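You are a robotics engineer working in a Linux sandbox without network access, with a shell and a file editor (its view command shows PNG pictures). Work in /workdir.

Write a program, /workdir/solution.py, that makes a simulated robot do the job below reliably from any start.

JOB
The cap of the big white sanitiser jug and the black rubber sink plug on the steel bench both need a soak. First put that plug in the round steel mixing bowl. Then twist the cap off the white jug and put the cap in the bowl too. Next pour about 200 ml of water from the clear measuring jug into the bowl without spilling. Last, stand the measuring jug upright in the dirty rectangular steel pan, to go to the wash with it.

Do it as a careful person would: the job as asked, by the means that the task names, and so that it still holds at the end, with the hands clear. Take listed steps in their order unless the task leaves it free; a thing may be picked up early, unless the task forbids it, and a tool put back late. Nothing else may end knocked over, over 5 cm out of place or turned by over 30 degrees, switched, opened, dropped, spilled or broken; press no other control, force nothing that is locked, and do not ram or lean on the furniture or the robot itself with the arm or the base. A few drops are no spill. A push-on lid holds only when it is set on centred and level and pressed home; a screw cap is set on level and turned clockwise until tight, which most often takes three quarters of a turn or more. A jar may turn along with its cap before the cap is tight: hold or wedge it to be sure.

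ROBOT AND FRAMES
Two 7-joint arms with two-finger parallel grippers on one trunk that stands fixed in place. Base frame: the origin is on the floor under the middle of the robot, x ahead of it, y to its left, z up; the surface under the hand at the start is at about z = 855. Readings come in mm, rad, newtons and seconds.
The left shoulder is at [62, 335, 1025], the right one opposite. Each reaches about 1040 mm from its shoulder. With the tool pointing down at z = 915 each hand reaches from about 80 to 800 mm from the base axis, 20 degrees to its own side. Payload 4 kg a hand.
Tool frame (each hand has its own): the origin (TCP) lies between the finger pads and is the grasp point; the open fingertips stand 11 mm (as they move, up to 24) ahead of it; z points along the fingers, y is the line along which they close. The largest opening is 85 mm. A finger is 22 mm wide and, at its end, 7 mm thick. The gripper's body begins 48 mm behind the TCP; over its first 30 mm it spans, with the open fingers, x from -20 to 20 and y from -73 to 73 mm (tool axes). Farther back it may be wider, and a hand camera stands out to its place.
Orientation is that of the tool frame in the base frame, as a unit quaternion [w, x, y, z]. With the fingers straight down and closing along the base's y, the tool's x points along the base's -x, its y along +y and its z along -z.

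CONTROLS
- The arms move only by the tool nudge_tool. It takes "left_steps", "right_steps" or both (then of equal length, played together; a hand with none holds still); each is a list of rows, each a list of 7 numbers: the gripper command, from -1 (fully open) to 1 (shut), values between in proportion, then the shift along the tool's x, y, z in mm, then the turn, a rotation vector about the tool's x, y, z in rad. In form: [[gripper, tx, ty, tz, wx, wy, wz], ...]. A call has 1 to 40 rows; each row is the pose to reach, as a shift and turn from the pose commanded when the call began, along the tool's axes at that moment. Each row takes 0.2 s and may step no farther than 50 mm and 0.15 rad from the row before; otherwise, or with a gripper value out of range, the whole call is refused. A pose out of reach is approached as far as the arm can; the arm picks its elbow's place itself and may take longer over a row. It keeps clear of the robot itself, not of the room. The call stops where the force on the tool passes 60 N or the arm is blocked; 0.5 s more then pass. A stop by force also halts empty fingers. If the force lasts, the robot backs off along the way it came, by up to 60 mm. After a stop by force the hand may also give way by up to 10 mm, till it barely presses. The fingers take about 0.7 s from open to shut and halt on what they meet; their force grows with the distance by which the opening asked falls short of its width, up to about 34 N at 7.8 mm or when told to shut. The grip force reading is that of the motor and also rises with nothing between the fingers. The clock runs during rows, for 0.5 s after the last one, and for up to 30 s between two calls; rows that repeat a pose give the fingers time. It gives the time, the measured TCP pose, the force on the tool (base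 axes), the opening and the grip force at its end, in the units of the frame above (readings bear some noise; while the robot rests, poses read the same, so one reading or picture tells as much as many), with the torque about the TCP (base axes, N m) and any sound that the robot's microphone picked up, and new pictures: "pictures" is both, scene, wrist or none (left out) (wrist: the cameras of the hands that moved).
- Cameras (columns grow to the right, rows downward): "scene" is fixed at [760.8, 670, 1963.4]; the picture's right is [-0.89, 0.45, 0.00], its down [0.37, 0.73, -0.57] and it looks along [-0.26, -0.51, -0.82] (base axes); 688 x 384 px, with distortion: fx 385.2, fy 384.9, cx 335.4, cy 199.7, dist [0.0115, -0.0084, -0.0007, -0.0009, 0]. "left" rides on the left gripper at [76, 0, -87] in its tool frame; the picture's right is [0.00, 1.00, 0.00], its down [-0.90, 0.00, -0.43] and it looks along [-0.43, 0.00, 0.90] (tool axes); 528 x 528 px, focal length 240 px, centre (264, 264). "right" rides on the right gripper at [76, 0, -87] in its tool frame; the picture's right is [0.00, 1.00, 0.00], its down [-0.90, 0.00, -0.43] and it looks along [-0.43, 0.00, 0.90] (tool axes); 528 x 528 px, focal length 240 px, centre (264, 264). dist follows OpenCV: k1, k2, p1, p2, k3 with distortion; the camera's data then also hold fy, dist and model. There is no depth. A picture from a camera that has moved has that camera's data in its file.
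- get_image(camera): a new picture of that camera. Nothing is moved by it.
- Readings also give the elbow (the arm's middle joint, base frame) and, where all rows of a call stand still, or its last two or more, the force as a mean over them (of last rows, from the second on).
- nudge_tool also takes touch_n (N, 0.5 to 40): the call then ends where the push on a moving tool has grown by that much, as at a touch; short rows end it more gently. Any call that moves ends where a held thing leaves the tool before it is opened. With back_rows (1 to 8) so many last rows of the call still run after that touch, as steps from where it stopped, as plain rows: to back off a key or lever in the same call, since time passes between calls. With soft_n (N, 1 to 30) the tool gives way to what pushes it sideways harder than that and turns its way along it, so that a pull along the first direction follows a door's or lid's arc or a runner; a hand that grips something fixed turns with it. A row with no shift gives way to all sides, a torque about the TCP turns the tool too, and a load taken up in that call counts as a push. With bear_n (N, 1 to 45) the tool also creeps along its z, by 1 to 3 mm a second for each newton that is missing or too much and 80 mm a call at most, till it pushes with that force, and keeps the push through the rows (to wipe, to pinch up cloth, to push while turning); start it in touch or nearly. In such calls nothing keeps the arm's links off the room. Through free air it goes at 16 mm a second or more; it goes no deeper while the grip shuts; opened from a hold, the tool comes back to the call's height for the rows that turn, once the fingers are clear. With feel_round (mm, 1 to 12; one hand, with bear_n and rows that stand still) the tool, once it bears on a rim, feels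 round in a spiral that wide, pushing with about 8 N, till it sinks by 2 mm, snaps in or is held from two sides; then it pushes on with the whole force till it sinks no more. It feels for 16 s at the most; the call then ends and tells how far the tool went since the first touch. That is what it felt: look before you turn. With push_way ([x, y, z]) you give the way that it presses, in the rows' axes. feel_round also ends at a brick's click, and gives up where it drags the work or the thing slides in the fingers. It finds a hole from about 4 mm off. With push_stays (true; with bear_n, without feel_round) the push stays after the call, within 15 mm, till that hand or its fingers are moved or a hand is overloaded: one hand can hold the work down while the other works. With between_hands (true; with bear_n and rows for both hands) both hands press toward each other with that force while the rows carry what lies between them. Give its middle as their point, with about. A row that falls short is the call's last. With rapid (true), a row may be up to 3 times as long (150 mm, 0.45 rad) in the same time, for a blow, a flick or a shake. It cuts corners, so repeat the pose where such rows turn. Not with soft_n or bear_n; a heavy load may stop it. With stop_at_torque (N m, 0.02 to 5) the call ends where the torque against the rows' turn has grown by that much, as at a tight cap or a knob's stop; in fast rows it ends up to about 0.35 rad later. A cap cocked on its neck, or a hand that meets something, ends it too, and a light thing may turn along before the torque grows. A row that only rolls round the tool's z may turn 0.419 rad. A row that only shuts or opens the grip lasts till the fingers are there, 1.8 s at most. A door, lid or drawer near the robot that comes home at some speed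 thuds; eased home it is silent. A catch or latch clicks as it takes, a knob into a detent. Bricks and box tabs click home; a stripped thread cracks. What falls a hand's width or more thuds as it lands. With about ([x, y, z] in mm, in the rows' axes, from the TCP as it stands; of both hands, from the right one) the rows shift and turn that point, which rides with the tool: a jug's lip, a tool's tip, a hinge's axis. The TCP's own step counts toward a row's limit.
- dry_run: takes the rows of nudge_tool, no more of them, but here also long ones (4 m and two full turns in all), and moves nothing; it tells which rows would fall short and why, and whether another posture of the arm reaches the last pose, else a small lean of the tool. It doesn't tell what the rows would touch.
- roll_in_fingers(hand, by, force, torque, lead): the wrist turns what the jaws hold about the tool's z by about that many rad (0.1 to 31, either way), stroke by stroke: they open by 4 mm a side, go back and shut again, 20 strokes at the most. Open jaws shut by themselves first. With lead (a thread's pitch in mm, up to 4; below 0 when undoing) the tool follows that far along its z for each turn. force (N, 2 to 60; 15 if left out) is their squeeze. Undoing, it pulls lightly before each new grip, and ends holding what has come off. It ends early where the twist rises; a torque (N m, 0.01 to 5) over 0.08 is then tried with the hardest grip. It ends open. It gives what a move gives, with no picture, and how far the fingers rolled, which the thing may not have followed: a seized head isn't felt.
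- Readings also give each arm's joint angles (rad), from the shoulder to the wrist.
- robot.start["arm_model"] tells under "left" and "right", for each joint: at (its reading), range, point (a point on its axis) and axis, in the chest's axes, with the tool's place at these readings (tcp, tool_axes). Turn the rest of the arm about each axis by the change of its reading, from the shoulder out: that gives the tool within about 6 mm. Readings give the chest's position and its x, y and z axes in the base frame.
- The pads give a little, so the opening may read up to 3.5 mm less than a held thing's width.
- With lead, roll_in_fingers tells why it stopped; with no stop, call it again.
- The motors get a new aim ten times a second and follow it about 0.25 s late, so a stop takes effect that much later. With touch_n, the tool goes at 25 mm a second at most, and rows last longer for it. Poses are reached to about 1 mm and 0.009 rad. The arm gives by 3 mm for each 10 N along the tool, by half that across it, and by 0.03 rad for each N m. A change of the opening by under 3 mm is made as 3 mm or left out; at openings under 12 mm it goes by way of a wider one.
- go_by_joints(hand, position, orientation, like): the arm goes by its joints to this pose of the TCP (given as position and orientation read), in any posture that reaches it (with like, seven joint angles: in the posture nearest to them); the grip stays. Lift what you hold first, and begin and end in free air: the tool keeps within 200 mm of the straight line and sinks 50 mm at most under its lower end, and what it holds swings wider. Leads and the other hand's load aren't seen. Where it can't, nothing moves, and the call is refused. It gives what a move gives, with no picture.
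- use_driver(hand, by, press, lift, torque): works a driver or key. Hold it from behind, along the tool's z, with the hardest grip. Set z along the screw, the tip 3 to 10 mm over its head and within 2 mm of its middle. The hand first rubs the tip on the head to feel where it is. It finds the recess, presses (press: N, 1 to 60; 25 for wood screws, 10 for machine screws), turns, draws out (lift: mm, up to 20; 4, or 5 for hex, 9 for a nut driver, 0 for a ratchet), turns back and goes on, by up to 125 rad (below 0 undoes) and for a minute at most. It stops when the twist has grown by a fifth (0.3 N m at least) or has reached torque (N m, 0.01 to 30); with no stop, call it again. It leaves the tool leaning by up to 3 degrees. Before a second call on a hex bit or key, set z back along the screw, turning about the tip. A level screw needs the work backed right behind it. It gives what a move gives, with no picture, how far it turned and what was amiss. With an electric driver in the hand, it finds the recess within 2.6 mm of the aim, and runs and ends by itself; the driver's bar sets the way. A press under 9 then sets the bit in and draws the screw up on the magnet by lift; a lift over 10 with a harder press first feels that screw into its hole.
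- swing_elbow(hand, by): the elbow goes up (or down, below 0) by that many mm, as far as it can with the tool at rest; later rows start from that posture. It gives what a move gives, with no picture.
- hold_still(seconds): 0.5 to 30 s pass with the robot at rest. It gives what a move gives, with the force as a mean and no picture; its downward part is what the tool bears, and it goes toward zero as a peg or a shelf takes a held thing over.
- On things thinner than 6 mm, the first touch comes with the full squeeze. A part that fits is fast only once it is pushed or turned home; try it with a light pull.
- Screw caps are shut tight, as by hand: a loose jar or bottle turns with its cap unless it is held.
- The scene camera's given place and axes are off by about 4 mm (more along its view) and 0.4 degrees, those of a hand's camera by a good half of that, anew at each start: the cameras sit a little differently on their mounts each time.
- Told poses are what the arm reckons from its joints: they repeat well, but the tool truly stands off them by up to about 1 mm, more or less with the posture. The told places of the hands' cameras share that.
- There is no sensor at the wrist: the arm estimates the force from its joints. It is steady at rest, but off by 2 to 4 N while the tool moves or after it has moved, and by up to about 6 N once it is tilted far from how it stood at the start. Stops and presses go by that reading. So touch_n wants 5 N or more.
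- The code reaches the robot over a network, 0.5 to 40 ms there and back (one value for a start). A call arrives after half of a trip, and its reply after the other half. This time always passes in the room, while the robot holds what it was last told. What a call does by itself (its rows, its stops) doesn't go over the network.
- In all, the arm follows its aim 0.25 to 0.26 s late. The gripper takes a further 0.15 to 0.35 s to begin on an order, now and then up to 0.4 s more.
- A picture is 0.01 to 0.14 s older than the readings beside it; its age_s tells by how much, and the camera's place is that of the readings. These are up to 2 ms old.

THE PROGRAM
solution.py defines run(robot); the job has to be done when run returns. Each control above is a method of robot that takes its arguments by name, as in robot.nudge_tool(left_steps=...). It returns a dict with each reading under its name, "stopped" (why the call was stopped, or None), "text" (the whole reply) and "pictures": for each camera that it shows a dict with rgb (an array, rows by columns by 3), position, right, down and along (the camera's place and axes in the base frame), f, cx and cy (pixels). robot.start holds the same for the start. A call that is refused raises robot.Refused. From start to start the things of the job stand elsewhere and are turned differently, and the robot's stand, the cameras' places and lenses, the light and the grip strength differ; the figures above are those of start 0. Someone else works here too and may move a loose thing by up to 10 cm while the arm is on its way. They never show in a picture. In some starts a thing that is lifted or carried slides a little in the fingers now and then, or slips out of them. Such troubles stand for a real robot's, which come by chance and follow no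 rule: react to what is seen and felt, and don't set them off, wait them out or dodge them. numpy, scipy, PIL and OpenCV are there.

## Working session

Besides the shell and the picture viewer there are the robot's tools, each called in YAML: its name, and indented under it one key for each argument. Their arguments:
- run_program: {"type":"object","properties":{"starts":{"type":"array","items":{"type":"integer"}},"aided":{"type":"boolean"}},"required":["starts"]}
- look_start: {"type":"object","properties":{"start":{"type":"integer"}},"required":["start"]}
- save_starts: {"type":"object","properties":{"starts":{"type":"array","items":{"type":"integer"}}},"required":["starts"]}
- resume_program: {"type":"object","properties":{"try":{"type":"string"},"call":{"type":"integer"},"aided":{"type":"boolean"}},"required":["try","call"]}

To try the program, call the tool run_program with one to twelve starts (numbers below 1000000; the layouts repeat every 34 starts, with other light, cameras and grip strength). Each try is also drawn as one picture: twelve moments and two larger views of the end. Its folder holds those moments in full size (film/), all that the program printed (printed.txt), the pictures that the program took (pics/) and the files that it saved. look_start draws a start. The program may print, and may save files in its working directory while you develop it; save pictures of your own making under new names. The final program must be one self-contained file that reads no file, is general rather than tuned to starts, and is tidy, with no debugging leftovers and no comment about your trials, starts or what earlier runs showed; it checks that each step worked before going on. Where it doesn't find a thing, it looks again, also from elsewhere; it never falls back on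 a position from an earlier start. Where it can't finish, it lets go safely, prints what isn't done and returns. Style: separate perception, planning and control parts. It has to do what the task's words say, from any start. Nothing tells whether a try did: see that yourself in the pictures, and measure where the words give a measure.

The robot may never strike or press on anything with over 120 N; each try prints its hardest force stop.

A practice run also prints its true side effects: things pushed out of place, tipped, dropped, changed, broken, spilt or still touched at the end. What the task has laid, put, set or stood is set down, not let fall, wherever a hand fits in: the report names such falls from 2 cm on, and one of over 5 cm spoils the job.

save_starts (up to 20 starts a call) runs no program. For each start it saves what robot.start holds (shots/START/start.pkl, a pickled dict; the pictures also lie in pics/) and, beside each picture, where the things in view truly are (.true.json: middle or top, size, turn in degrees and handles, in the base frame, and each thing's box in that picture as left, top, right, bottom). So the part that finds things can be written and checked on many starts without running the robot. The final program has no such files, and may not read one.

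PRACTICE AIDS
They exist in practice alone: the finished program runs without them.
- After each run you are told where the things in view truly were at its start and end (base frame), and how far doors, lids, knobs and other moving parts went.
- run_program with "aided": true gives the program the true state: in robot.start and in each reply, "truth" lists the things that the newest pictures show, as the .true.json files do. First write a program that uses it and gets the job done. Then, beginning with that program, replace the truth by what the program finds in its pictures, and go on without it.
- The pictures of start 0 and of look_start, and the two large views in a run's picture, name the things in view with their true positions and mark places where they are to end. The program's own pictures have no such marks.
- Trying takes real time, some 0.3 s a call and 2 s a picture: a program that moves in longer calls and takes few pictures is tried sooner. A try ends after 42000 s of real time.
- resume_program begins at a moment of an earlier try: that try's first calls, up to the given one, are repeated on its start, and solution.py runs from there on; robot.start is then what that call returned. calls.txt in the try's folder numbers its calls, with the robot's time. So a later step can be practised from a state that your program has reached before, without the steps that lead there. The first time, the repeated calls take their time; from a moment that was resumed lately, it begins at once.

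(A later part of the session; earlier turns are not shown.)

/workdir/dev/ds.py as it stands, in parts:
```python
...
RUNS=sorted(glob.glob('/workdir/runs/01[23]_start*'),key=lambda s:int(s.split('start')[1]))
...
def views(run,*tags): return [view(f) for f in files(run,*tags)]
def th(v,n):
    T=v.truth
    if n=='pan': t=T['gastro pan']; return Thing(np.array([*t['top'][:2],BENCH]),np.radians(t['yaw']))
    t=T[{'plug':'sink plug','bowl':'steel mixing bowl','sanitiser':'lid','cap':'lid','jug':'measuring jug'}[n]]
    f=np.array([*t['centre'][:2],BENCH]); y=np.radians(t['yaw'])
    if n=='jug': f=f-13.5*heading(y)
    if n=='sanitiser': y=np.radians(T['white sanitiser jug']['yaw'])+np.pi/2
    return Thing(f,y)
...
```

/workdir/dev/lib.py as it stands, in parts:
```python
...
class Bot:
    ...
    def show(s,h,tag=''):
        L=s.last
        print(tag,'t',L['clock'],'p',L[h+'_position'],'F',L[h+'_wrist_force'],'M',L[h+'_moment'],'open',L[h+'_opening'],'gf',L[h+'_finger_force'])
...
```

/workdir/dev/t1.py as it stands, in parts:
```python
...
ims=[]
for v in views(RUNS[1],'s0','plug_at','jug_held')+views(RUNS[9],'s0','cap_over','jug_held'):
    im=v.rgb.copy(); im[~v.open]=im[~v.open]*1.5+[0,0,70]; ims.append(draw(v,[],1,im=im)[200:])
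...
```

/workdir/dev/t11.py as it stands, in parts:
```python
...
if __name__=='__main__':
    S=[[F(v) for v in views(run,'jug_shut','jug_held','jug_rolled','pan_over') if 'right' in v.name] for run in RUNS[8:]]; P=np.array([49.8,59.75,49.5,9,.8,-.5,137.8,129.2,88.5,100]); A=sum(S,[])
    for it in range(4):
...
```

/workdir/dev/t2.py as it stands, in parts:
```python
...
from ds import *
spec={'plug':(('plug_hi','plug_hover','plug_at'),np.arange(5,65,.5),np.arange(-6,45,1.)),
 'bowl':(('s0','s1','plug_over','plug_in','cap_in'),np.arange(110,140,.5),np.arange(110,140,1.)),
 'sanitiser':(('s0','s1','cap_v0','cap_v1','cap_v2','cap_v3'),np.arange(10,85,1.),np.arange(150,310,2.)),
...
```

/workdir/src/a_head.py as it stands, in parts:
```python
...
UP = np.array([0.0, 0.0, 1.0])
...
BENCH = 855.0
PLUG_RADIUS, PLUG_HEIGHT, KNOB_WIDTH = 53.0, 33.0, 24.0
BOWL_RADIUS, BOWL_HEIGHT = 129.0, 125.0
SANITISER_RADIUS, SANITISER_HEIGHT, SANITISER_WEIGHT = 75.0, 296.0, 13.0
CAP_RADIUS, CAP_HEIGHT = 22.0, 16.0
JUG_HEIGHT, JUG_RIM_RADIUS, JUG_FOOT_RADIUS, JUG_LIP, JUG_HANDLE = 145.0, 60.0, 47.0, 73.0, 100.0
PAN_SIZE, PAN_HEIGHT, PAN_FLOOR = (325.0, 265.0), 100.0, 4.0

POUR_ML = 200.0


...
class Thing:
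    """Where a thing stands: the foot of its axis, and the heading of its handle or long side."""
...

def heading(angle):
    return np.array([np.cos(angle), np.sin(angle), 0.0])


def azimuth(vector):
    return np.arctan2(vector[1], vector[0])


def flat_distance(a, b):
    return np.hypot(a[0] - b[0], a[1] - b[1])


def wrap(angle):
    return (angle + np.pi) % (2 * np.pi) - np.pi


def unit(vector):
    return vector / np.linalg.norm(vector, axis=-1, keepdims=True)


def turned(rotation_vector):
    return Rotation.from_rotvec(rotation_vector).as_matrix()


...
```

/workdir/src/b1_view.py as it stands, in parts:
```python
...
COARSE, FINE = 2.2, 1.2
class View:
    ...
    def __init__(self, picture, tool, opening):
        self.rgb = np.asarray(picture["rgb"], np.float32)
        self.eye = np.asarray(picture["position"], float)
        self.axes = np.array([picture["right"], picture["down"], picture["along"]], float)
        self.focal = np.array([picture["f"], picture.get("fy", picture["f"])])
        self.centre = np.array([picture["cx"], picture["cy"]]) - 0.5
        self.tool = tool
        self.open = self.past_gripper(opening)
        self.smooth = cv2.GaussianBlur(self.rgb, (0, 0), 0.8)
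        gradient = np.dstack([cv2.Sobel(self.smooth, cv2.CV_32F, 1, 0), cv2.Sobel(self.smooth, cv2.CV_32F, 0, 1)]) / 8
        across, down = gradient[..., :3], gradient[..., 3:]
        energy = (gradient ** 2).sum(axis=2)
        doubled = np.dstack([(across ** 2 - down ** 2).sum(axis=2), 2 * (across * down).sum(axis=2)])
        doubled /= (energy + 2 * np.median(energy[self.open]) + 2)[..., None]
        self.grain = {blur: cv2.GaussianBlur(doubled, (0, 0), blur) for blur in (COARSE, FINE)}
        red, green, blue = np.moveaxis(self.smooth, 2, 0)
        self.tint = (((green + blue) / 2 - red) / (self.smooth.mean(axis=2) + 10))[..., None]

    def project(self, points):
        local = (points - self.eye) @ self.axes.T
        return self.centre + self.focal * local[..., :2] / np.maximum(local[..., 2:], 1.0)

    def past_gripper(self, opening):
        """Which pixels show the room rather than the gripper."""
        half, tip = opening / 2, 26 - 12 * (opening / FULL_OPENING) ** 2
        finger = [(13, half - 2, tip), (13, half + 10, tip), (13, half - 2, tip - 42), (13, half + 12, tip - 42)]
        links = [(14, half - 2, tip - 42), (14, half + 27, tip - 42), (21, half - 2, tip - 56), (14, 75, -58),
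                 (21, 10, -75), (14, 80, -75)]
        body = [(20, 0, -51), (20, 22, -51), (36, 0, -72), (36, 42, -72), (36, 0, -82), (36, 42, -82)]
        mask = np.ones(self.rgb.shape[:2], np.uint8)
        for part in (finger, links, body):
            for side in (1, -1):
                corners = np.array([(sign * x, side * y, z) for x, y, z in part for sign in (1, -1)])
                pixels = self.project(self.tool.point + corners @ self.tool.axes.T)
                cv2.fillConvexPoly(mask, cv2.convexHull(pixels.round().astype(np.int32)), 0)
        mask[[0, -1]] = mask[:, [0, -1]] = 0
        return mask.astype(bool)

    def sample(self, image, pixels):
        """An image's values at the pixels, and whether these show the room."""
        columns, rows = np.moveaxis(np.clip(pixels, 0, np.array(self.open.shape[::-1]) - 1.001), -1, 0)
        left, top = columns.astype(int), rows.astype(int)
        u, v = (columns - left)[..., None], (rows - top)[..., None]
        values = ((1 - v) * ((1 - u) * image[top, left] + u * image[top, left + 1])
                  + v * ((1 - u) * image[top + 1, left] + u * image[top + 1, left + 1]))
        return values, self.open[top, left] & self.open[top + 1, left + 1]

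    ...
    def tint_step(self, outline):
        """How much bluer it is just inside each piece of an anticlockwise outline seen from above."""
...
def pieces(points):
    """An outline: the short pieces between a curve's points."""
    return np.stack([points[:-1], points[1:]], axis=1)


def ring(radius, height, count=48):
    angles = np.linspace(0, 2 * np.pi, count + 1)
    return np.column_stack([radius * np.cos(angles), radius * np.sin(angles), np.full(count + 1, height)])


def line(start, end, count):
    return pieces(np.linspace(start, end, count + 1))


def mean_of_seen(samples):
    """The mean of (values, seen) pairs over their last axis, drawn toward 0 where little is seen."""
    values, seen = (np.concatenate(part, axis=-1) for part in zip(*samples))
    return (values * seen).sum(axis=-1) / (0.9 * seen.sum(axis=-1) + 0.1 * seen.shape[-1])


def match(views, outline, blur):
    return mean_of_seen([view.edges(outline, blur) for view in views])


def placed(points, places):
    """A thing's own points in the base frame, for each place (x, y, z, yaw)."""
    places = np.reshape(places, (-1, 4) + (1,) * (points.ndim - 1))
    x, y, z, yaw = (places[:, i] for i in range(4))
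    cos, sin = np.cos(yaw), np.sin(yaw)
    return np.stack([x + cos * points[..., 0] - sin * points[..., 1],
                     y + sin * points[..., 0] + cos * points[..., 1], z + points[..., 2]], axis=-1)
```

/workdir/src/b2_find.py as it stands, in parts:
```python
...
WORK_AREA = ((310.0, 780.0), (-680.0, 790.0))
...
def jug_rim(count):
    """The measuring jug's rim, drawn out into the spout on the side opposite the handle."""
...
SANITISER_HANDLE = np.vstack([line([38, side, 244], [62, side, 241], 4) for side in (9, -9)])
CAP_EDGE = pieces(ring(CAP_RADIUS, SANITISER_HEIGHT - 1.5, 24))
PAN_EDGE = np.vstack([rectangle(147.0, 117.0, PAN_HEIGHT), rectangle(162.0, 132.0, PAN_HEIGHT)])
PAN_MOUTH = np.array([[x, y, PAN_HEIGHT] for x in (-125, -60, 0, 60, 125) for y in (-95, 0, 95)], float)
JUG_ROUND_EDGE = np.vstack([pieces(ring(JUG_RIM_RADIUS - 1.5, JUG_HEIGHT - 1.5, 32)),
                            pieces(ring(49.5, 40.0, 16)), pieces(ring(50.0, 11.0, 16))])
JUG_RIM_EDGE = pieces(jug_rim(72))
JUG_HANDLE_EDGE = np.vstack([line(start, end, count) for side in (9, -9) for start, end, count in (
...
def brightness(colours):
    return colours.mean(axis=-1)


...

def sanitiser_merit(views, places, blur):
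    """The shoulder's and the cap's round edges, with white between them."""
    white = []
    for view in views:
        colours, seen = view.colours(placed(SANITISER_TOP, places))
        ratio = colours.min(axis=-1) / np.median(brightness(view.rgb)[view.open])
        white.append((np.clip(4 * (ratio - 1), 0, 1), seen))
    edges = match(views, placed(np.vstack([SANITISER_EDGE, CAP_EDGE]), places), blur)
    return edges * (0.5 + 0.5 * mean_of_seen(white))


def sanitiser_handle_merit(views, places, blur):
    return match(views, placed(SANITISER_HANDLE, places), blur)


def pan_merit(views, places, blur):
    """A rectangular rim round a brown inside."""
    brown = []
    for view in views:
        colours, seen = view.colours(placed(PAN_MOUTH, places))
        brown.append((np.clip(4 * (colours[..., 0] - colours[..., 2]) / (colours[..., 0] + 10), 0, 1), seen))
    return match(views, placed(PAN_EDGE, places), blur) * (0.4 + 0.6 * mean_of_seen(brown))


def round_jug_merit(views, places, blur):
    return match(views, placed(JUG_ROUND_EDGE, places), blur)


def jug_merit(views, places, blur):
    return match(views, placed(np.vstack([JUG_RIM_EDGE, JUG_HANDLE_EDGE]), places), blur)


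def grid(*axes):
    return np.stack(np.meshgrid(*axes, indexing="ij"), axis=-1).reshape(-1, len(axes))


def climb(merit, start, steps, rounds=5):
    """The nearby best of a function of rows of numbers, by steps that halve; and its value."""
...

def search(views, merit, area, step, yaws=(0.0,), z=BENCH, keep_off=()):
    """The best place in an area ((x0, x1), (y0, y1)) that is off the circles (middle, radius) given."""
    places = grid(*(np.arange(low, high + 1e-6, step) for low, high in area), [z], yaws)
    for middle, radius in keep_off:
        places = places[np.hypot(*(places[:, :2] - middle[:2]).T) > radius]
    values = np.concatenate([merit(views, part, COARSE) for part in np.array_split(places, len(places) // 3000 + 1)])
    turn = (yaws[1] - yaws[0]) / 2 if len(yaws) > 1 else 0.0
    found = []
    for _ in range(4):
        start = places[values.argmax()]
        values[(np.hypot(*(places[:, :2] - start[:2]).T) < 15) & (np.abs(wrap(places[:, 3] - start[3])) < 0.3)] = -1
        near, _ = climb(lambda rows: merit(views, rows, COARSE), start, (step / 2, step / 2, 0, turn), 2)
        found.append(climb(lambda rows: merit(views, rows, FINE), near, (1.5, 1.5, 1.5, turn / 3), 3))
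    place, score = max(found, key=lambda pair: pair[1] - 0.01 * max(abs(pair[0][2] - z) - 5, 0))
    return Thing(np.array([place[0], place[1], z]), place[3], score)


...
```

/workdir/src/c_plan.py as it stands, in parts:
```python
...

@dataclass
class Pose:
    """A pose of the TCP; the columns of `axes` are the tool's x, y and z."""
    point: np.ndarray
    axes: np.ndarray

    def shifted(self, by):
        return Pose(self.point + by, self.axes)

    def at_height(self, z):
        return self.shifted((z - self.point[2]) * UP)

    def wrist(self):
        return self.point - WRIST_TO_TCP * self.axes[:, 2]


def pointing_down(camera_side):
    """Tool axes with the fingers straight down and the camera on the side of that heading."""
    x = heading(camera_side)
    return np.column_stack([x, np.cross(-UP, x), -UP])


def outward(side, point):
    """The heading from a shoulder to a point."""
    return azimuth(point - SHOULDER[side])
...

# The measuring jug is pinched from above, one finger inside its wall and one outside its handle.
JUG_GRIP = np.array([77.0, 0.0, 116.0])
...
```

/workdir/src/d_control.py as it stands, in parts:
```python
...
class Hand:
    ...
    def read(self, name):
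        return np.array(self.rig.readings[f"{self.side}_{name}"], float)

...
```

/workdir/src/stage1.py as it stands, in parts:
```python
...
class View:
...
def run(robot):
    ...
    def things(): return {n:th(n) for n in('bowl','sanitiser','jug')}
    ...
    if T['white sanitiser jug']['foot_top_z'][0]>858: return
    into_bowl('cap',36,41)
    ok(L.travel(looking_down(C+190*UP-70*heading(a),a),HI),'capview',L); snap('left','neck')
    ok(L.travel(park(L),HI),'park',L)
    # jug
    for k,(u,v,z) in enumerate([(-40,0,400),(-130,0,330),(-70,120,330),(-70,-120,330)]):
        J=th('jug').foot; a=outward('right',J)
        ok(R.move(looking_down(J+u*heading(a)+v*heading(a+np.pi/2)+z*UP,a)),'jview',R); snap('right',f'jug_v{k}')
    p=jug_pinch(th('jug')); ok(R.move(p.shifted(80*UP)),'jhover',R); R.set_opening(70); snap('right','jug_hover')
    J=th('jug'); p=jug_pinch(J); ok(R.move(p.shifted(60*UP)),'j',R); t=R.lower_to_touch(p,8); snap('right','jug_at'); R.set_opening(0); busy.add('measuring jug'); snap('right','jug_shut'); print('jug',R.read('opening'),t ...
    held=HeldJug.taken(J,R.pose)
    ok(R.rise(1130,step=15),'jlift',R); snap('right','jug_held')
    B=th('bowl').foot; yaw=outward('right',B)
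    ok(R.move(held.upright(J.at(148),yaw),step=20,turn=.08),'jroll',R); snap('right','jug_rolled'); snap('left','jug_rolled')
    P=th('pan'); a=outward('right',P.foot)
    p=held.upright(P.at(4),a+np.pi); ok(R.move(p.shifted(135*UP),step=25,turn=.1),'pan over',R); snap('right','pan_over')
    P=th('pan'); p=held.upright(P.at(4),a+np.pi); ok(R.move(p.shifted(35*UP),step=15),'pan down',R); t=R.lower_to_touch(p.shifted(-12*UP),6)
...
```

```bash
cd /workdir
python - <<'E'
# move Pose into the head
c=open('src/c_plan.py').read(); a=c.index('@dataclass\nclass Pose'); b=c.index('def pointing_down'); pose=c[a:b]; c=c[:a]+c[b:]
c=c[:c.index('# The measuring jug is pinched')].rstrip()+'\n'; open('src/c_plan.py','w').write(c)
h=open('src/a_head.py').read()
h=h.replace("JUG_HEIGHT, JUG_RIM_RADIUS, JUG_FOOT_RADIUS, JUG_LIP, JUG_HANDLE = 145.0, 60.0, 47.0, 73.0, 100.0\n","JUG_HEIGHT, JUG_RIM_RADIUS, JUG_FOOT_RADIUS, JUG_HANDLE = 145.0, 60.0, 49.8, 100.0\n")
h=h.replace("POUR_ML = 200.0\n","""# The measuring jug's own axes: x points to its handle and z up its middle, from its foot.
# It is pinched from above, one finger inside its wall and one outside its handle.
JUG_LIP = np.array([-71.0, 0.0, JUG_HEIGHT])
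JUG_GRIP, JUG_GRIP_WIDTH = np.array([77.0, 0.0, 116.0]), 49.0

POUR_ML = 200.0
""")
h=h.replace("def heading(angle):",pose+'''@dataclass
class HeldJug:
    """The measuring jug's place in the tool frame: its foot, and its own axes as columns."""
    foot: np.ndarray
    axes: np.ndarray

    def pose_for(self, own_point, place, axes):
        """The tool pose that turns the jug to `axes` and has one of its points at `place`."""
        tool = axes @ self.axes.T
        return Pose(place - axes @ own_point - tool @ self.foot, tool)

    def upright(self, foot, yaw):
        return self.pose_for(np.zeros(3), foot, turned(yaw * UP))

    def in_base(self, points, tool):
        return tool.point + (self.foot + points @ self.axes.T) @ tool.axes.T

    def tilt(self, tool):
        """How far the jug is tipped toward its spout."""
        axes = tool.axes @ self.axes
        return np.arctan2(axes[2, 0], axes[2, 2])


def heading(angle):''')
h=h.replace("PAN_SIZE, PAN_HEIGHT, PAN_FLOOR = (325.0, 265.0), 100.0, 4.0","PAN_HEIGHT, PAN_FLOOR = 100.0, 4.0").replace("PLUG_RADIUS, PLUG_HEIGHT, KNOB_WIDTH = 53.0, 33.0, 24.0","PLUG_RADIUS, KNOB_WIDTH = 53.0, 24.0").replace("BOWL_RADIUS, BOWL_HEIGHT = 129.0, 125.0","BOWL_RADIUS, BOWL_HEIGHT, BOWL_FLOOR = 129.0, 125.0, 4.0")
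open('src/a_head.py','w').write(h)

s=open('src/b1_view.py').read()
s=s.replace("        self.open = self.past_gripper(opening)\n","        self.open = np.pad(np.ones(np.subtract(self.rgb.shape[:2], 2), bool), 1)\n        self.hide_gripper(opening)\n")
s=s.replace('''    def past_gripper(self, opening):
        """Which pixels show the room rather than the gripper."""
''','''    def hide(self, points):
        """Leave out the pixels that the hull of these points covers."""
        hull = cv2.convexHull(np.clip(self.project(points), -5000, 5000).round().astype(np.int32))
        self.open = cv2.fillConvexPoly(self.open.astype(np.uint8), hull, 0).astype(bool)

    def hide_gripper(self, opening):
''')
a=s.index("        mask = np.ones"); b=s.index("    def sample")
s=s[:a]+'''        for part in (finger, links, body):
            for side in (1, -1):
                corners = np.array([(sign * x, side * y, z) for x, y, z in part for sign in (1, -1)])
                self.hide(self.tool.point + corners @ self.tool.axes.T)

'''+s[b:]
s=s.replace('''def ring(radius, height, count=48):
    angles = np.linspace(0, 2 * np.pi, count + 1)
''','''def ring(radius, height, count=48, start=0.0, end=2 * np.pi):
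    angles = np.linspace(start, end, count + 1)
''')
s=s.replace("        self.tool = tool\n","        self.tool = tool\n").replace("        red, green, blue","        self.usual_light = np.median(self.smooth[self.open])\n        red, green, blue")
open('src/b1_view.py','w').write(s)

s=open('src/b2_find.py').read()
s=s.replace("np.median(brightness(view.rgb)[view.open])","view.usual_light")
s=s.replace('''def round_jug_merit(views, places, blur):
    return match(views, placed(JUG_ROUND_EDGE, places), blur)
''','''def round_jug_merit(views, places, blur):
    """The measuring jug whichever way it is turned: round edges, with bluish water inside."""
    water = []
    for view in views:
        tints, seen = view.sample(view.tint, view.project(placed(WATER_AND_SURROUND, places)))
        water.append((np.tanh((tints[:, 0, :, 0] - tints[:, 1, :, 0]) / 0.03), seen.all(axis=1)))
    return match(views, placed(JUG_ROUND_EDGE, places), blur) * (0.6 + 0.4 * mean_of_seen(water))
''')
s=s.replace("JUG_RIM_EDGE = pieces","WATER_AND_SURROUND = np.stack([ring(radius, 42.0, 12)[:-1] for radius in (40.0, 60.0)])\nJUG_RIM_EDGE = pieces")
s=s.replace("pieces(ring(49.5, 40.0, 16)), pieces(ring(50.0, 11.0, 16))","pieces(ring(50.5, 42.0, 16)), pieces(ring(50.0, 9.0, 16))")
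s=s.replace('''def pan_merit''','''def loose_cap_merit(views, places, blur):
    """The cap by itself: a small round edge, white inside."""
    white = []
    for view in views:
        colours, seen = view.colours(placed(LOOSE_CAP_AND_SURROUND, places))
        inside, outside = colours[:, 0].min(axis=-1), brightness(colours[:, 1])
        white.append((np.clip(6 * (inside - outside) / (inside + outside + 1), -1, 1), seen.all(axis=1)))
    return 0.6 * match(views, placed(LOOSE_CAP_EDGE, places), blur) + 0.4 * mean_of_seen(white)


def pan_merit''')
s=s.replace("PAN_EDGE =","LOOSE_CAP_EDGE = pieces(ring(CAP_RADIUS, CAP_HEIGHT - 2, 24))\nLOOSE_CAP_AND_SURROUND = np.stack([ring(radius, CAP_HEIGHT, 12)[:-1] for radius in (14.0, 31.0)])\nPAN_EDGE =")
a=s.index("def search(")
s=s[:a]+'''def search(views, merit, places, turn):
    """The best of many places (x, y, z, yaw), refined; its yaw by steps of `turn`, its height from two views on."""
    values = np.concatenate([merit(views, part, COARSE) for part in np.array_split(places, len(places) // 3000 + 1)])
    found = []
    for _ in range(4):
        start = places[values.argmax()]
        values[(np.hypot(*(places[:, :2] - start[:2]).T) < 15) & (np.abs(wrap(places[:, 3] - start[3])) < 0.3)] = -1
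        near, _ = climb(lambda rows: merit(views, rows, COARSE), start, (3.0, 3.0, 0, turn), 2)
        found.append(climb(lambda rows: merit(views, rows, FINE) - 0.01 * np.maximum(abs(rows[:, 2] - start[2]) - 6, 0),
                           near, (1.5, 1.5, 1.5 * (len(views) > 1), turn / 3), 4))
    place, score = max(found, key=lambda pair: pair[1])
    return Thing(np.append(place[:2], places[0, 2]), place[3], score)


@dataclass
class Finder:
    """How a thing is looked for: its merit, the least that counts as seen, and the yaws that differ."""
    merit: object
    least: float
    step: float
    yaws: tuple = (0.0,)

    def best(self, views, near=None, reach=120.0, z=BENCH, keep_off=()):
        """The likeliest place, near a point or on the whole bench, off the circles (middle, radius) given."""
        if near is None:
            spans = [np.arange(low, high, self.step) for low, high in WORK_AREA]
        else:
            step = min(self.step, max(reach / 20, self.step / 2))
            spans = [middle + step * np.arange(-(reach // step), reach // step + 1) for middle in near[:2]]
        places = grid(*spans, [z], self.yaws)
        for middle, radius in keep_off:
            places = places[np.hypot(*(places[:, :2] - middle[:2]).T) > radius]
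        return search(views, self.merit, places, (self.yaws[-1] - self.yaws[0]) / len(self.yaws) / 2)

    def find(self, views, *where, **options):
        thing = self.best(views, *where, **options)
        return thing if thing.score >= self.least else None


FINDERS = {
    "bowl": Finder(bowl_merit, 0.45, 7.0),
    "sanitiser": Finder(sanitiser_merit, 0.30, 6.0),
    "pan": Finder(pan_merit, 0.38, 14.0, tuple(np.radians(np.arange(0, 180, 10)))),
    "plug": Finder(plug_merit, 0.52, 7.0),
    "jug": Finder(round_jug_merit, 0.24, 6.0),
    "cap": Finder(loose_cap_merit, 0.52, 4.0),
}
TURNED_JUG = Finder(jug_merit, 0.36, 6.0, tuple(np.radians(np.arange(0, 360, 5))))
BULK = {"bowl": np.vstack([ring(BOWL_RADIUS + 4, BOWL_HEIGHT, 24), ring(95.0, 30.0, 12)]),
        "sanitiser": np.vstack([ring(SANITISER_RADIUS + 3, height, 16) for height in (0.0, 200.0)]
                               + [ring(CAP_RADIUS + 3, SANITISER_HEIGHT, 8)])}


def hide_bulky(views, things):
    """Leave the bowl and the sanitiser jug out of the views, for the sake of what stands behind them."""
    for name in BULK.keys() & things.keys():
        for view in views:
            view.hide(things[name].foot + BULK[name])


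def sanitiser_yaw(views, foot):
    """The heading of the sanitiser jug's handle, or None where it doesn't show."""
    places = grid(*foot[:, None], np.radians(np.arange(0, 360, 2)))
    values = match(views, placed(SANITISER_HANDLE, places), COARSE)
    return places[values.argmax(), 3] if values.max() > 0.2 else None


def without_camera_offset(views, sightings):
    """A place from its sightings at several rolls of the hand, and how far they disagree.

    The camera's offset on its mount turns with the hand, so it can be told from the place.
    """
    design = np.vstack([np.hstack([np.eye(2), view.tool.axes[:2, :2]]) for view in views])
    seen = np.concatenate([thing.foot[:2] for thing in sightings])
    solution = np.linalg.lstsq(design, seen, rcond=None)[0]
    misfit = max(np.abs(design @ solution - seen).max(), np.linalg.norm(solution[2:]) - 7)
    return np.append(solution[:2], BENCH), misfit
'''
a=s.index("def sanitiser_handle_merit"); b=s.index("def loose_cap_merit"); s=s[:a]+s[b:]
open('src/b2_find.py','w').write(s)
E
cat > src/b3_jug.py <<'E'
# ======================================================================================
# Perception: the water, and the measuring jug in the hand
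# ======================================================================================

WATER_EDGE = pieces(ring(1.0, 0.0, 72))
FINGERTIP_ON_WALL = np.array([54.0, 0.0, 96.0])


def inner_radius(height):
    return 47.7 + 0.068 * height


def water_level(views, axis_at):
    """The height in the jug of the water's bluish top, and how clearly it shows.

    `axis_at` gives the base frame's points on the jug's axis for heights in the jug.
    """
    def merit(rows):
        middles = axis_at(rows[:, 2:]) + rows * [1, 1, 0]
        edges = middles[:, None, None] + inner_radius(rows[:, 2, None, None, None]) * WATER_EDGE
        return mean_of_seen([view.tint_step(edges) for view in views]) - 0.02 * (rows[:, :2] ** 2).sum(axis=1)

    rows = grid([0.0], [0.0], np.arange(4.0, 110.0))
    best, score = climb(merit, rows[merit(rows).argmax()], (0.5, 0.5, 0.5), 4)
    return best[2], score


def standing_level(views, jug):
    """The water's level in the standing jug, measured down from its rim."""
    rim, _ = climb(lambda rows: match(views, placed(JUG_RIM_EDGE, rows), FINE), [*jug.foot, jug.yaw], (1, 1, 2, 0.02))
    return water_level(views, lambda heights: rim[:3] + heights * UP)


def held_outline(eye):
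    """The measuring jug's edges as a camera close above its handle sees them, in the jug's own axes."""
    facing, near_side = azimuth(eye), np.sign(eye[1])
    flare = (JUG_RIM_RADIUS - JUG_FOOT_RADIUS) / JUG_HEIGHT
    half = np.arccos(np.clip((JUG_FOOT_RADIUS + flare * eye[2]) / np.hypot(*eye[:2]), -1, 1))
    walls = [line(*((JUG_FOOT_RADIUS + flare * z) * heading(facing + off) + z * UP for z in (8, 115)), 20)
             for off in (half, -half)]
    foot = ring(JUG_FOOT_RADIUS, -0.5, 20, facing - half, facing + half)
    floor = ring(50.0, 9.0, 24, facing + 1.7, facing + 2 * np.pi - 1.7)
    rim = jug_rim(96)
    across = 0.8 * unit(np.cross(np.gradient(rim, axis=0), rim - eye))
    handle = [line([63, -8 * near_side, 137.6], [84, -8 * near_side, 137.6], 10),
              line([63, 8 * near_side, 129.4], [84, 8 * near_side, 129.4], 10),
              line([88.7, 0, 30], [88.7, 0, 80], 8), line([100.4, 0, 30], [100.4, 0, 66], 8)]
    return np.vstack(walls + handle + [pieces(curve) for curve in (foot, floor, rim + across, rim - across)])


def fit_held_jug(view, held, spread, guesses):
    """The jug's place in the hand that fits the view best, and how well.

    Changes from `held` are rows of a shift and a turn about the inner fingertip, in the jug's own axes;
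    `spread` is their likely size, and the search starts from the best of `guesses`.
    """
    def changed(change):
        turn = turned(change[3:])
        return HeldJug(held.foot + held.axes @ (change[:3] + FINGERTIP_ON_WALL - turn @ FINGERTIP_ON_WALL), held.axes @ turn)

    def moved(outline, changes):
        own = np.einsum("nij,pkj->npki", turned(changes[:, 3:]), outline - FINGERTIP_ON_WALL)
        return held.in_base(own + FINGERTIP_ON_WALL + changes[:, None, None, :3], view.tool)

    def improved(start, blur, step, rounds):
        jug = changed(start)
        outline = held_outline(jug.axes.T @ (view.tool.axes.T @ (view.eye - view.tool.point) - jug.foot))
        outline = outline[view.edges(jug.in_base(outline, view.tool), blur)[1]]
        # Step along the combinations of changes that each shift the outline by about a pixel.
        pixels = view.project(moved(outline, start + np.vstack([np.zeros(6), np.diag(spread) / 100])))
        normals = unit(pixels[0, :, 1] - pixels[0, :, 0])[:, ::-1] * [1, -1]
        shifts = 100 * ((pixels[1:] - pixels[0]).mean(axis=2) * normals).sum(axis=2)
        weights, directions = np.linalg.eigh(shifts @ shifts.T / len(outline) + 0.5 * np.eye(6))
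        basis = (directions / np.sqrt(weights)).T * spread

        def merit(rows):
            changes = start + rows @ basis
            return match([view], moved(outline, changes), blur) - 0.006 * ((changes / spread) ** 2).sum(axis=1)

        best, score = climb(merit, np.zeros(6), [step] * 6, rounds)
        return start + best @ basis, score

    outline = held_outline(held.axes.T @ (view.tool.axes.T @ (view.eye - view.tool.point) - held.foot))
    values = match([view], moved(outline, guesses), COARSE)
    rough, _ = max((improved(guesses[i], COARSE, 1.0, 1) for i in np.argsort(-values)[:3]), key=lambda pair: pair[1])
    change, score = improved(rough, FINE, 0.5, 3)
    return changed(change), score


def see_gripped_jug(view, jug):
    """The standing jug's place in the fingers that are round it, and how well it shows there."""
    side = np.sign(heading(jug.yaw) @ view.tool.axes[:, 1])
    axes = np.array([[0.0, side, 0.0], [side, 0.0, 0.0], [0.0, 0.0, -1.0]])
    offsets = np.arange(-6.0, 6.1, 1.5)
    spread = np.array([4.0, 6.0, 4.0, 0.004, 0.004, 0.03])
    return fit_held_jug(view, HeldJug(-axes @ JUG_GRIP, axes), spread, grid(offsets, offsets, offsets, [0], [0], [0]))


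def see_carried_jug(view, gripped):
    """The jug's place in the hand, where it may have slid and tipped since it was gripped."""
    guesses = grid([0], [0], np.arange(-36.0, 3.0), [0], np.radians(np.arange(-8.0, 8.0, 0.5)), [0])
    return fit_held_jug(view, gripped, np.array([0.7, 2.0, 20.0, 0.02, 0.1, 0.05]), guesses)
E
cat > dev/t13.py <<'E'
from ds import *
import time
def rep(t,T): return f'{flat_distance(t.foot,T.foot):.0f}mm {t.score:.2f}'
for run in RUNS[int(sys.argv[1])::2]:
    vs=views(run,'s0','s1'); out=[]; t0=time.time(); K={}
    for n in('bowl','sanitiser','pan','plug','jug'):
        if n=='plug': hide_bulky(vs,K)
        T=th(vs[-1],n); t=K[n]=FINDERS[n].best(vs); out.append(n[:3]+' '+rep(t,T))
        if n in('plug','jug'): out[-1]+=f'/{FINDERS[n].best(vs,keep_off=[(T.foot,40)]).score:.2f}'
    for n,tags in[('plug',('plug_hi','plug_hover','plug_at')),('bowl',('plug_over','plug_in','cap_over','cap_in')),('pan',('pan_over','end'))]:
        o=[]
        for tag in tags:
            for v in [v for v in views(run,tag) if ('right' in v.name)==(n=='pan')][-1:]: T=th(v,n); o.append(rep(FINDERS[n].best([v],T.foot+[17,-23,0]),T))
        out.append(n[:3]+'1 '+', '.join(o))
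    print(run.split('start')[1],' | '.join(out),flush=True)
E
cd dev; (python t13.py 0 > o0.txt & python t13.py 1 > o1.txt; wait); sort -n o0.txt o1.txt | sed 's/mm 0/ /g'
```

```text
1 bow 5 .58 | san 1 .43 | pan 3 .65 | plu 2 .74/0.29 | jug 2 .39/0.23 | plu1 1 .93, 2 .90 | bow1 6 .87, 5 .86, 4 .78, 5 .86 | pan1 8 .43, 0 .74
2 bow 2 .71 | san 2 .44 | pan 4 .65 | plu 3 .82/0.29 | jug 5 .41/0.19 | plu1 2 .94, 2 .88 | bow1 3 .89, 4 .93, 3 .80, 3 .88 | pan1 0 .64, 3 .75
3 bow 2 .67 | san 3 .54 | pan 2 .62 | plu 6 .70/0.33 | jug 1 .42/0.21 | plu1 4 .91, 2 .85 | bow1 2 .84, 1 .91, 4 .85, 3 .87 | pan1 0 .55, 1 .69
4 bow 3 .72 | san 1 .53 | pan 2 .59 | plu 1 .79/0.35 | jug 2 .42/0.17 | plu1 3 .92, 3 .85 | bow1 1 .92, 1 .92, 1 .82, 1 .90 | pan1 16 .46, 3 .59
5 bow 3 .71 | san 2 .45 | pan 3 .71 | plu 4 .81/0.34 | jug 3 .42/0.18 | plu1 1 .93, 1 .91 | bow1 6 .81, 5 .82, 6 .73, 1 .86 | pan1 3 .67, 4 .78
6 bow 4 .59 | san 1 .51 | pan 2 .59 | plu 3 .68/0.34 | jug 3 .28/0.20 | plu1 1 .86, 1 .66 | bow1 2 .80, 3 .73, 3 .78, 2 .78 | pan1 2 .55, 2 .68
7 bow 5 .56 | san 1 .63 | pan 2 .50 | plu 2 .83/0.39 | jug 2 .49/0.27 | plu1 1 .96, 0 .94 | bow1 3 .91, 4 .91, 4 .80, 4 .83 | pan1 15 .38, 3 .57
8 bow 3 .71 | san 1 .53 | pan 5 .56 | plu 1 .75/0.35 | jug 3 .41/0.26 | plu1 2 .89, 2 .80 | bow1 1 .83, 1 .90, 1 .76, 1 .89 | pan1 16 .43, 6 .54
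9 bow 4 .74 | san 2 .60 | pan 2 .62 | plu 3 .72/0.42 | jug 3 .42/0.21 | plu1 1 .90, 0 .84, 0 .65 | bow1 2 .84, 3 .90, 3 .80, 3 .89 | pan1 15 .49, 13 .57
10 bow 5 .67 | san 2 .48 | pan 5 .58 | plu 2 .84/0.30 | jug 6 .43/0.23 | plu1 1 .94, 1 .92, 1 .79 | bow1 7 .83, 6 .83, 1 .75, 1 .86 | pan1 2 .53, 15 .55
11 bow 4 .71 | san 2 .61 | pan 8 .55 | plu 5 .76/0.33 | jug 5 .42/0.17 | plu1 2 .91, 2 .91, 2 .82 | bow1 2 .90, 3 .88, 4 .86, 4 .90 | pan1 4 .54, 3 .57
12 bow 3 .76 | san 4 .46 | pan 2 .61 | plu 5 .74/0.34 | jug 1 .31/0.19 | plu1 5 .96, 3 .95, 3 .85 | bow1 5 .89, 8 .92, 3 .86, 8 .91 | pan1 3 .42, 1 .66
13 bow 1 .72 | san 2 .52 | pan 1 .58 | plu 3 .84/0.32 | jug 3 .31/0.21 | plu1 3 .94, 3 .94, 3 .86 | bow1 1 .89, 1 .86, 2 .87, 6 .89 | pan1 2 .58, 2 .67
14 bow 4 .66 | san 1 .58 | pan 2 .60 | plu 2 .78/0.37 | jug 2 .50/0.21 | plu1 1 .90, 0 .89, 1 .77 | bow1 4 .88, 3 .92, 4 .83, 3 .88 | pan1 1 .49, 3 .67
15 bow 7 .61 | san 4 .58 | pan 5 .55 | plu 8 .78/0.41 | jug 1 .46/0.17 | plu1 4 .90, 2 .91, 1 .83 | bow1 6 .86, 5 .90, 7 .82, 7 .89 | pan1 5 .44, 5 .58
16 bow 2 .78 | san 4 .58 | pan 4 .65 | plu 4 .82/0.34 | jug 1 .39/0.20 | plu1 3 .93, 3 .92, 3 .82 | bow1 6 .78, 2 .80, 4 .82, 6 .87 | pan1 5 .52, 5 .83
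17 bow 4 .76 | san 1 .44 | pan 4 .68 | plu 4 .78/0.34 | jug 4 .49/0.19 | plu1 2 .88, 1 .84, 2 .63 | bow1 1 .90, 0 .93, 2 .84, 1 .91 | pan1 0 .58, 4 .71
18 bow 4 .73 | san 1 .56 | pan 0 .57 | plu 2 .80/0.39 | jug 3 .43/0.17 | plu1 1 .91, 1 .92, 1 .85 | bow1 3 .89, 4 .92, 4 .82, 4 .92 | pan1 5 .41, 5 .58
19 bow 4 .67 | san 3 .55 | pan 0 .60 | plu 6 .76/0.31 | jug 3 .34/0.22 | plu1 5 .89, 4 .90, 4 .74 | bow1 2 .87, 4 .92, 6 .78, 3 .88 | pan1 2 .51, 3 .68
20 bow 4 .65 | san 1 .40 | pan 1 .62 | plu 3 .82/0.28 | jug 2 .35/0.25 | plu1 1 .94, 1 .94, 1 .84 | bow1 3 .92, 3 .91, 3 .84, 3 .87 | pan1 3 .44, 5 .67
```

```bash
cd /workdir/dev; cat > t14.py <<'E'
from ds import *
import time
def rep(t,T): return f'{flat_distance(t.foot,T.foot):.1f}/{t.score:.2f}'
def dy(a,b): return 'None' if a is None else f'{np.degrees(wrap(a-b)):.0f}d'
for run in RUNS[int(sys.argv[1])::2]:
    out=[]; S=FINDERS['sanitiser']
    vs=views(run,'cap_v1','cap_v2','cap_v3'); T=th(vs[0],'sanitiser'); ss=[S.best([v],T.foot+[9,-7,0]) for v in vs]; p,mis=without_camera_offset(vs,ss)
    out.append('cap '+' '.join(rep(s,T) for s in ss)+f' -> {flat_distance(p,T.foot):.1f} mis {mis:.1f} yaw {dy(sanitiser_yaw(vs,p),T.yaw)}')
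    for v in views(run,'cap_at'): out.append('at '+rep(S.best([v],T.foot),T))
    v=views(run,'neck')[0]; T=th(v,'sanitiser'); T.foot=p; t=S.best([v],p); out.append('neck '+rep(t,T)+' '+dy(sanitiser_yaw([v],t.foot),T.yaw))
    v=views(run,'plug_in')[0]; B=th(v,'bowl').foot; out.append('in '+rep(FINDERS['plug'].best([v],B,80,z=BENCH+4),th(v,'plug'))+f" nocap {FINDERS['cap'].best([v],B,80,z=BENCH+11).score:.2f}")
    v=views(run,'cap_in')[0]; out.append(rep(FINDERS['plug'].best([v],B,80,z=BENCH+4),th(v,'plug'))+' '+rep(FINDERS['cap'].best([v],B,80,z=BENCH+11),th(v,'cap')))
    vs=views(run,'jug_v1','jug_v2','jug_v3'); T=th(vs[0],'jug'); r=FINDERS['jug'].best(vs[:1],T.foot+[9,-7,0]); t=TURNED_JUG.best(vs,r.foot,6); l=standing_level(vs,t)
    out.append(f'jug {rep(r,T)} {rep(t,T)} {dy(t.yaw,T.yaw)} lvl {l[0]:.1f}/{l[1]:.2f}')
    v=views(run,'jug_hover')[0]; r=FINDERS['jug'].best([v],T.foot+[9,-7,0]); t=TURNED_JUG.best([v],T.foot+[2,2,0],6); out.append(f'hov {rep(r,T)} {rep(t,T)}')
    v=views(run,'end')[0]; T=th(v,'jug'); t=TURNED_JUG.best([v],T.foot+[5,4,0],12,z=BENCH+4); out.append(f'end {rep(t,T)}')
    print(run.split('start')[1],' | '.join(out),flush=True)
E
(python t14.py 0 > o0.txt & python t14.py 1 > o1.txt; wait); sort -n o0.txt o1.txt | sed 's/\/0\./\/./g'
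```

```text
1 cap 1.9/.51 1.5/.53 3.7/.65 -> 1.3 mis 0.3 yaw 1d | neck 3.4/.43 1d | in 2.7/.79 nocap 0.65 | 0.9/.65 1.7/.86 | jug 3.3/.43 0.9/.50 -0d lvl 41.0/.53 | hov 0.9/.55 0.3/.51 | end 0.7/.58
2 cap 2.1/.53 3.1/.57 2.2/.52 -> 0.6 mis 0.3 yaw -1d | neck 1.1/.48 -1d | in 3.4/.80 nocap 0.72 | 3.3/.67 3.7/.91 | jug 4.0/.44 3.8/.52 -0d lvl 46.6/.42 | hov 3.3/.47 3.0/.50 | end 2.7/.58
3 cap 3.2/.56 3.4/.51 3.4/.67 -> 0.2 mis 0.1 yaw 2d | neck 2.5/.43 0d | in 682.0/.32 nocap 0.63 | 594.7/.31 105.7/.68 | jug 2.1/.48 1.6/.54 -1d lvl 38.4/.56 | hov 1.4/.50 0.1/.45 | end 1.8/.57
4 cap 1.5/.46 1.0/.44 1.5/.52 -> 0.4 mis 0.4 yaw 2d | neck 4.0/.43 -3d | in 4.9/.79 nocap 0.70 | 2.2/.67 2.0/.88 | jug 2.6/.40 2.6/.55 1d lvl 48.0/.57 | hov 2.8/.53 1.6/.56 | end 1.8/.47
5 cap 1.4/.55 1.5/.41 1.8/.66 -> 0.5 mis 0.2 yaw 1d | neck 1.5/.44 1d | in 2.9/.79 nocap 0.71 | 3.7/.69 1.8/.94 | jug 3.9/.38 3.3/.57 1d lvl 39.8/.54 | hov 1.8/.39 1.9/.58 | end 4.2/.67
6 cap 0.7/.48 1.5/.43 1.1/.46 -> 0.5 mis 0.3 yaw 3d | neck 1.7/.42 2d | in 2.5/.77 nocap 0.74 | 2.8/.66 1.3/.85 | jug 1.5/.31 1.8/.54 -0d lvl 42.2/.52 | hov 2.0/.38 4.6/.49 | end 3.9/.56
7 cap 3.0/.54 2.4/.61 1.5/.69 -> 0.8 mis 0.1 yaw 2d | neck 1.3/.49 0d | in 2.1/.78 nocap 0.77 | 2.4/.66 3.1/.90 | jug 2.8/.49 3.2/.55 -1d lvl 40.7/.64 | hov 5.3/.50 4.6/.59 | end 4.2/.50
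8 cap 0.1/.55 0.8/.48 1.8/.63 -> 0.9 mis 0.2 yaw -1d | neck 0.7/.49 -5d | in 562.4/.34 nocap 0.59 | 470.6/.33 110.2/.64 | jug 3.1/.34 2.6/.50 -0d lvl 41.8/.54 | hov 2.5/.49 2.5/.52 | end 4.5/.42
9 cap 2.3/.54 1.9/.48 1.9/.67 -> 0.2 mis 0.2 yaw -2d | at 2.1/.50 | neck 1.2/.50 -4d | in 2.0/.75 nocap 0.69 | 1.3/.66 2.4/.90 | jug 2.9/.42 2.7/.54 -0d lvl 43.4/.54 | hov 3.3/.48 3.9/.63 | end 4.5/.45
10 cap 1.9/.55 1.7/.54 0.6/.72 -> 0.8 mis 0.0 yaw 0d | at 0.4/.60 | neck 1.4/.41 -1d | in 4.4/.81 nocap 0.72 | 2.4/.69 1.4/.90 | jug 3.7/.35 3.0/.56 -1d lvl 41.0/.49 | hov 3.9/.52 3.8/.47 | end 4.5/.59
11 cap 2.5/.52 2.9/.55 1.5/.68 -> 1.3 mis 0.2 yaw -1d | at 1.7/.58 | neck 1.4/.49 -1d | in 1.9/.82 nocap 0.74 | 0.9/.66 2.5/.86 | jug 6.6/.35 4.9/.53 -1d lvl 38.4/.52 | hov 4.8/.39 5.7/.52 | end 8.3/.42
12 cap 4.1/.65 4.2/.57 3.7/.68 -> 0.3 mis 0.2 yaw -4d | at 3.2/.57 | neck 4.2/.52 -4d | in 7.2/.78 nocap 0.76 | 5.9/.69 6.5/.96 | jug 1.1/.39 1.1/.52 -0d lvl 39.8/.54 | hov 0.6/.50 2.5/.54 | end 1.3/.63
13 cap 2.6/.57 2.7/.49 1.0/.69 -> 1.1 mis 0.3 yaw 1d | at 1.1/.68 | neck 1.8/.46 17d | in 6.2/.78 nocap 0.75 | 2.4/.69 1.8/.91 | jug 4.1/.28 2.1/.52 1d lvl 47.1/.52 | hov 2.0/.43 2.6/.64 | end 6.0/.50
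14 cap 1.1/.57 1.7/.59 1.5/.67 -> 1.0 mis 0.1 yaw 1d | at 1.7/.54 | neck 1.2/.47 1d | in 1.1/.76 nocap 0.76 | 0.9/.63 0.5/.86 | jug 0.6/.42 1.7/.54 -0d lvl 44.3/.51 | hov 1.4/.51 1.3/.59 | end 5.5/.59
15 cap 1.9/.50 1.9/.42 2.5/.81 -> 0.6 mis 0.4 yaw -2d | at 2.1/.64 | neck 3.0/.48 -7d | in 4.0/.78 nocap 0.71 | 3.2/.65 4.3/.90 | jug 3.0/.41 2.1/.50 2d lvl 48.8/.54 | hov 2.7/.45 2.2/.55 | end 6.1/.37
16 cap 3.2/.46 3.2/.54 3.2/.72 -> 0.2 mis 0.2 yaw 0d | at 3.6/.62 | neck 3.4/.54 -2d | in 6.7/.81 nocap 0.72 | 1.8/.66 3.5/.91 | jug 2.4/.27 1.9/.54 1d lvl 40.2/.51 | hov 2.2/.35 5.9/.50 | end 3.2/.58
17 cap 1.2/.55 1.1/.52 0.8/.58 -> 0.5 mis 0.1 yaw -1d | at 0.4/.39 | neck 3.0/.48 -3d | in 4.6/.79 nocap 0.79 | 1.7/.66 0.5/.87 | jug 2.6/.40 2.8/.56 1d lvl 42.9/.52 | hov 1.0/.46 0.9/.58 | end 4.3/.56
18 cap 0.4/.59 0.6/.51 0.4/.70 -> 0.1 mis 0.4 yaw 3d | at 0.2/.74 | neck 0.3/.47 3d | in 2.4/.78 nocap 0.71 | 1.2/.65 1.4/.88 | jug 4.3/.47 0.8/.51 -1d lvl 47.8/.55 | hov 2.8/.53 3.5/.49 | end 2.1/.53
19 cap 1.8/.59 2.3/.55 2.1/.65 -> 0.3 mis 0.4 yaw 0d | at 1.5/.62 | neck 3.7/.45 0d | in 2.8/.79 nocap 0.73 | 4.6/.65 2.8/.90 | jug 1.5/.37 0.2/.54 -1d lvl 40.0/.51 | hov 1.7/.46 1.0/.58 | end 1.2/.60
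20 cap 1.1/.57 1.9/.60 1.1/.73 -> 0.4 mis 0.5 yaw 4d | at 1.4/.73 | neck 0.9/.48 2d | in 3.2/.79 nocap 0.74 | 1.5/.65 1.8/.90 | jug 1.4/.32 1.7/.47 0d lvl 43.9/.50 | hov 0.4/.38 0.1/.53 | end 1.2/.52
```

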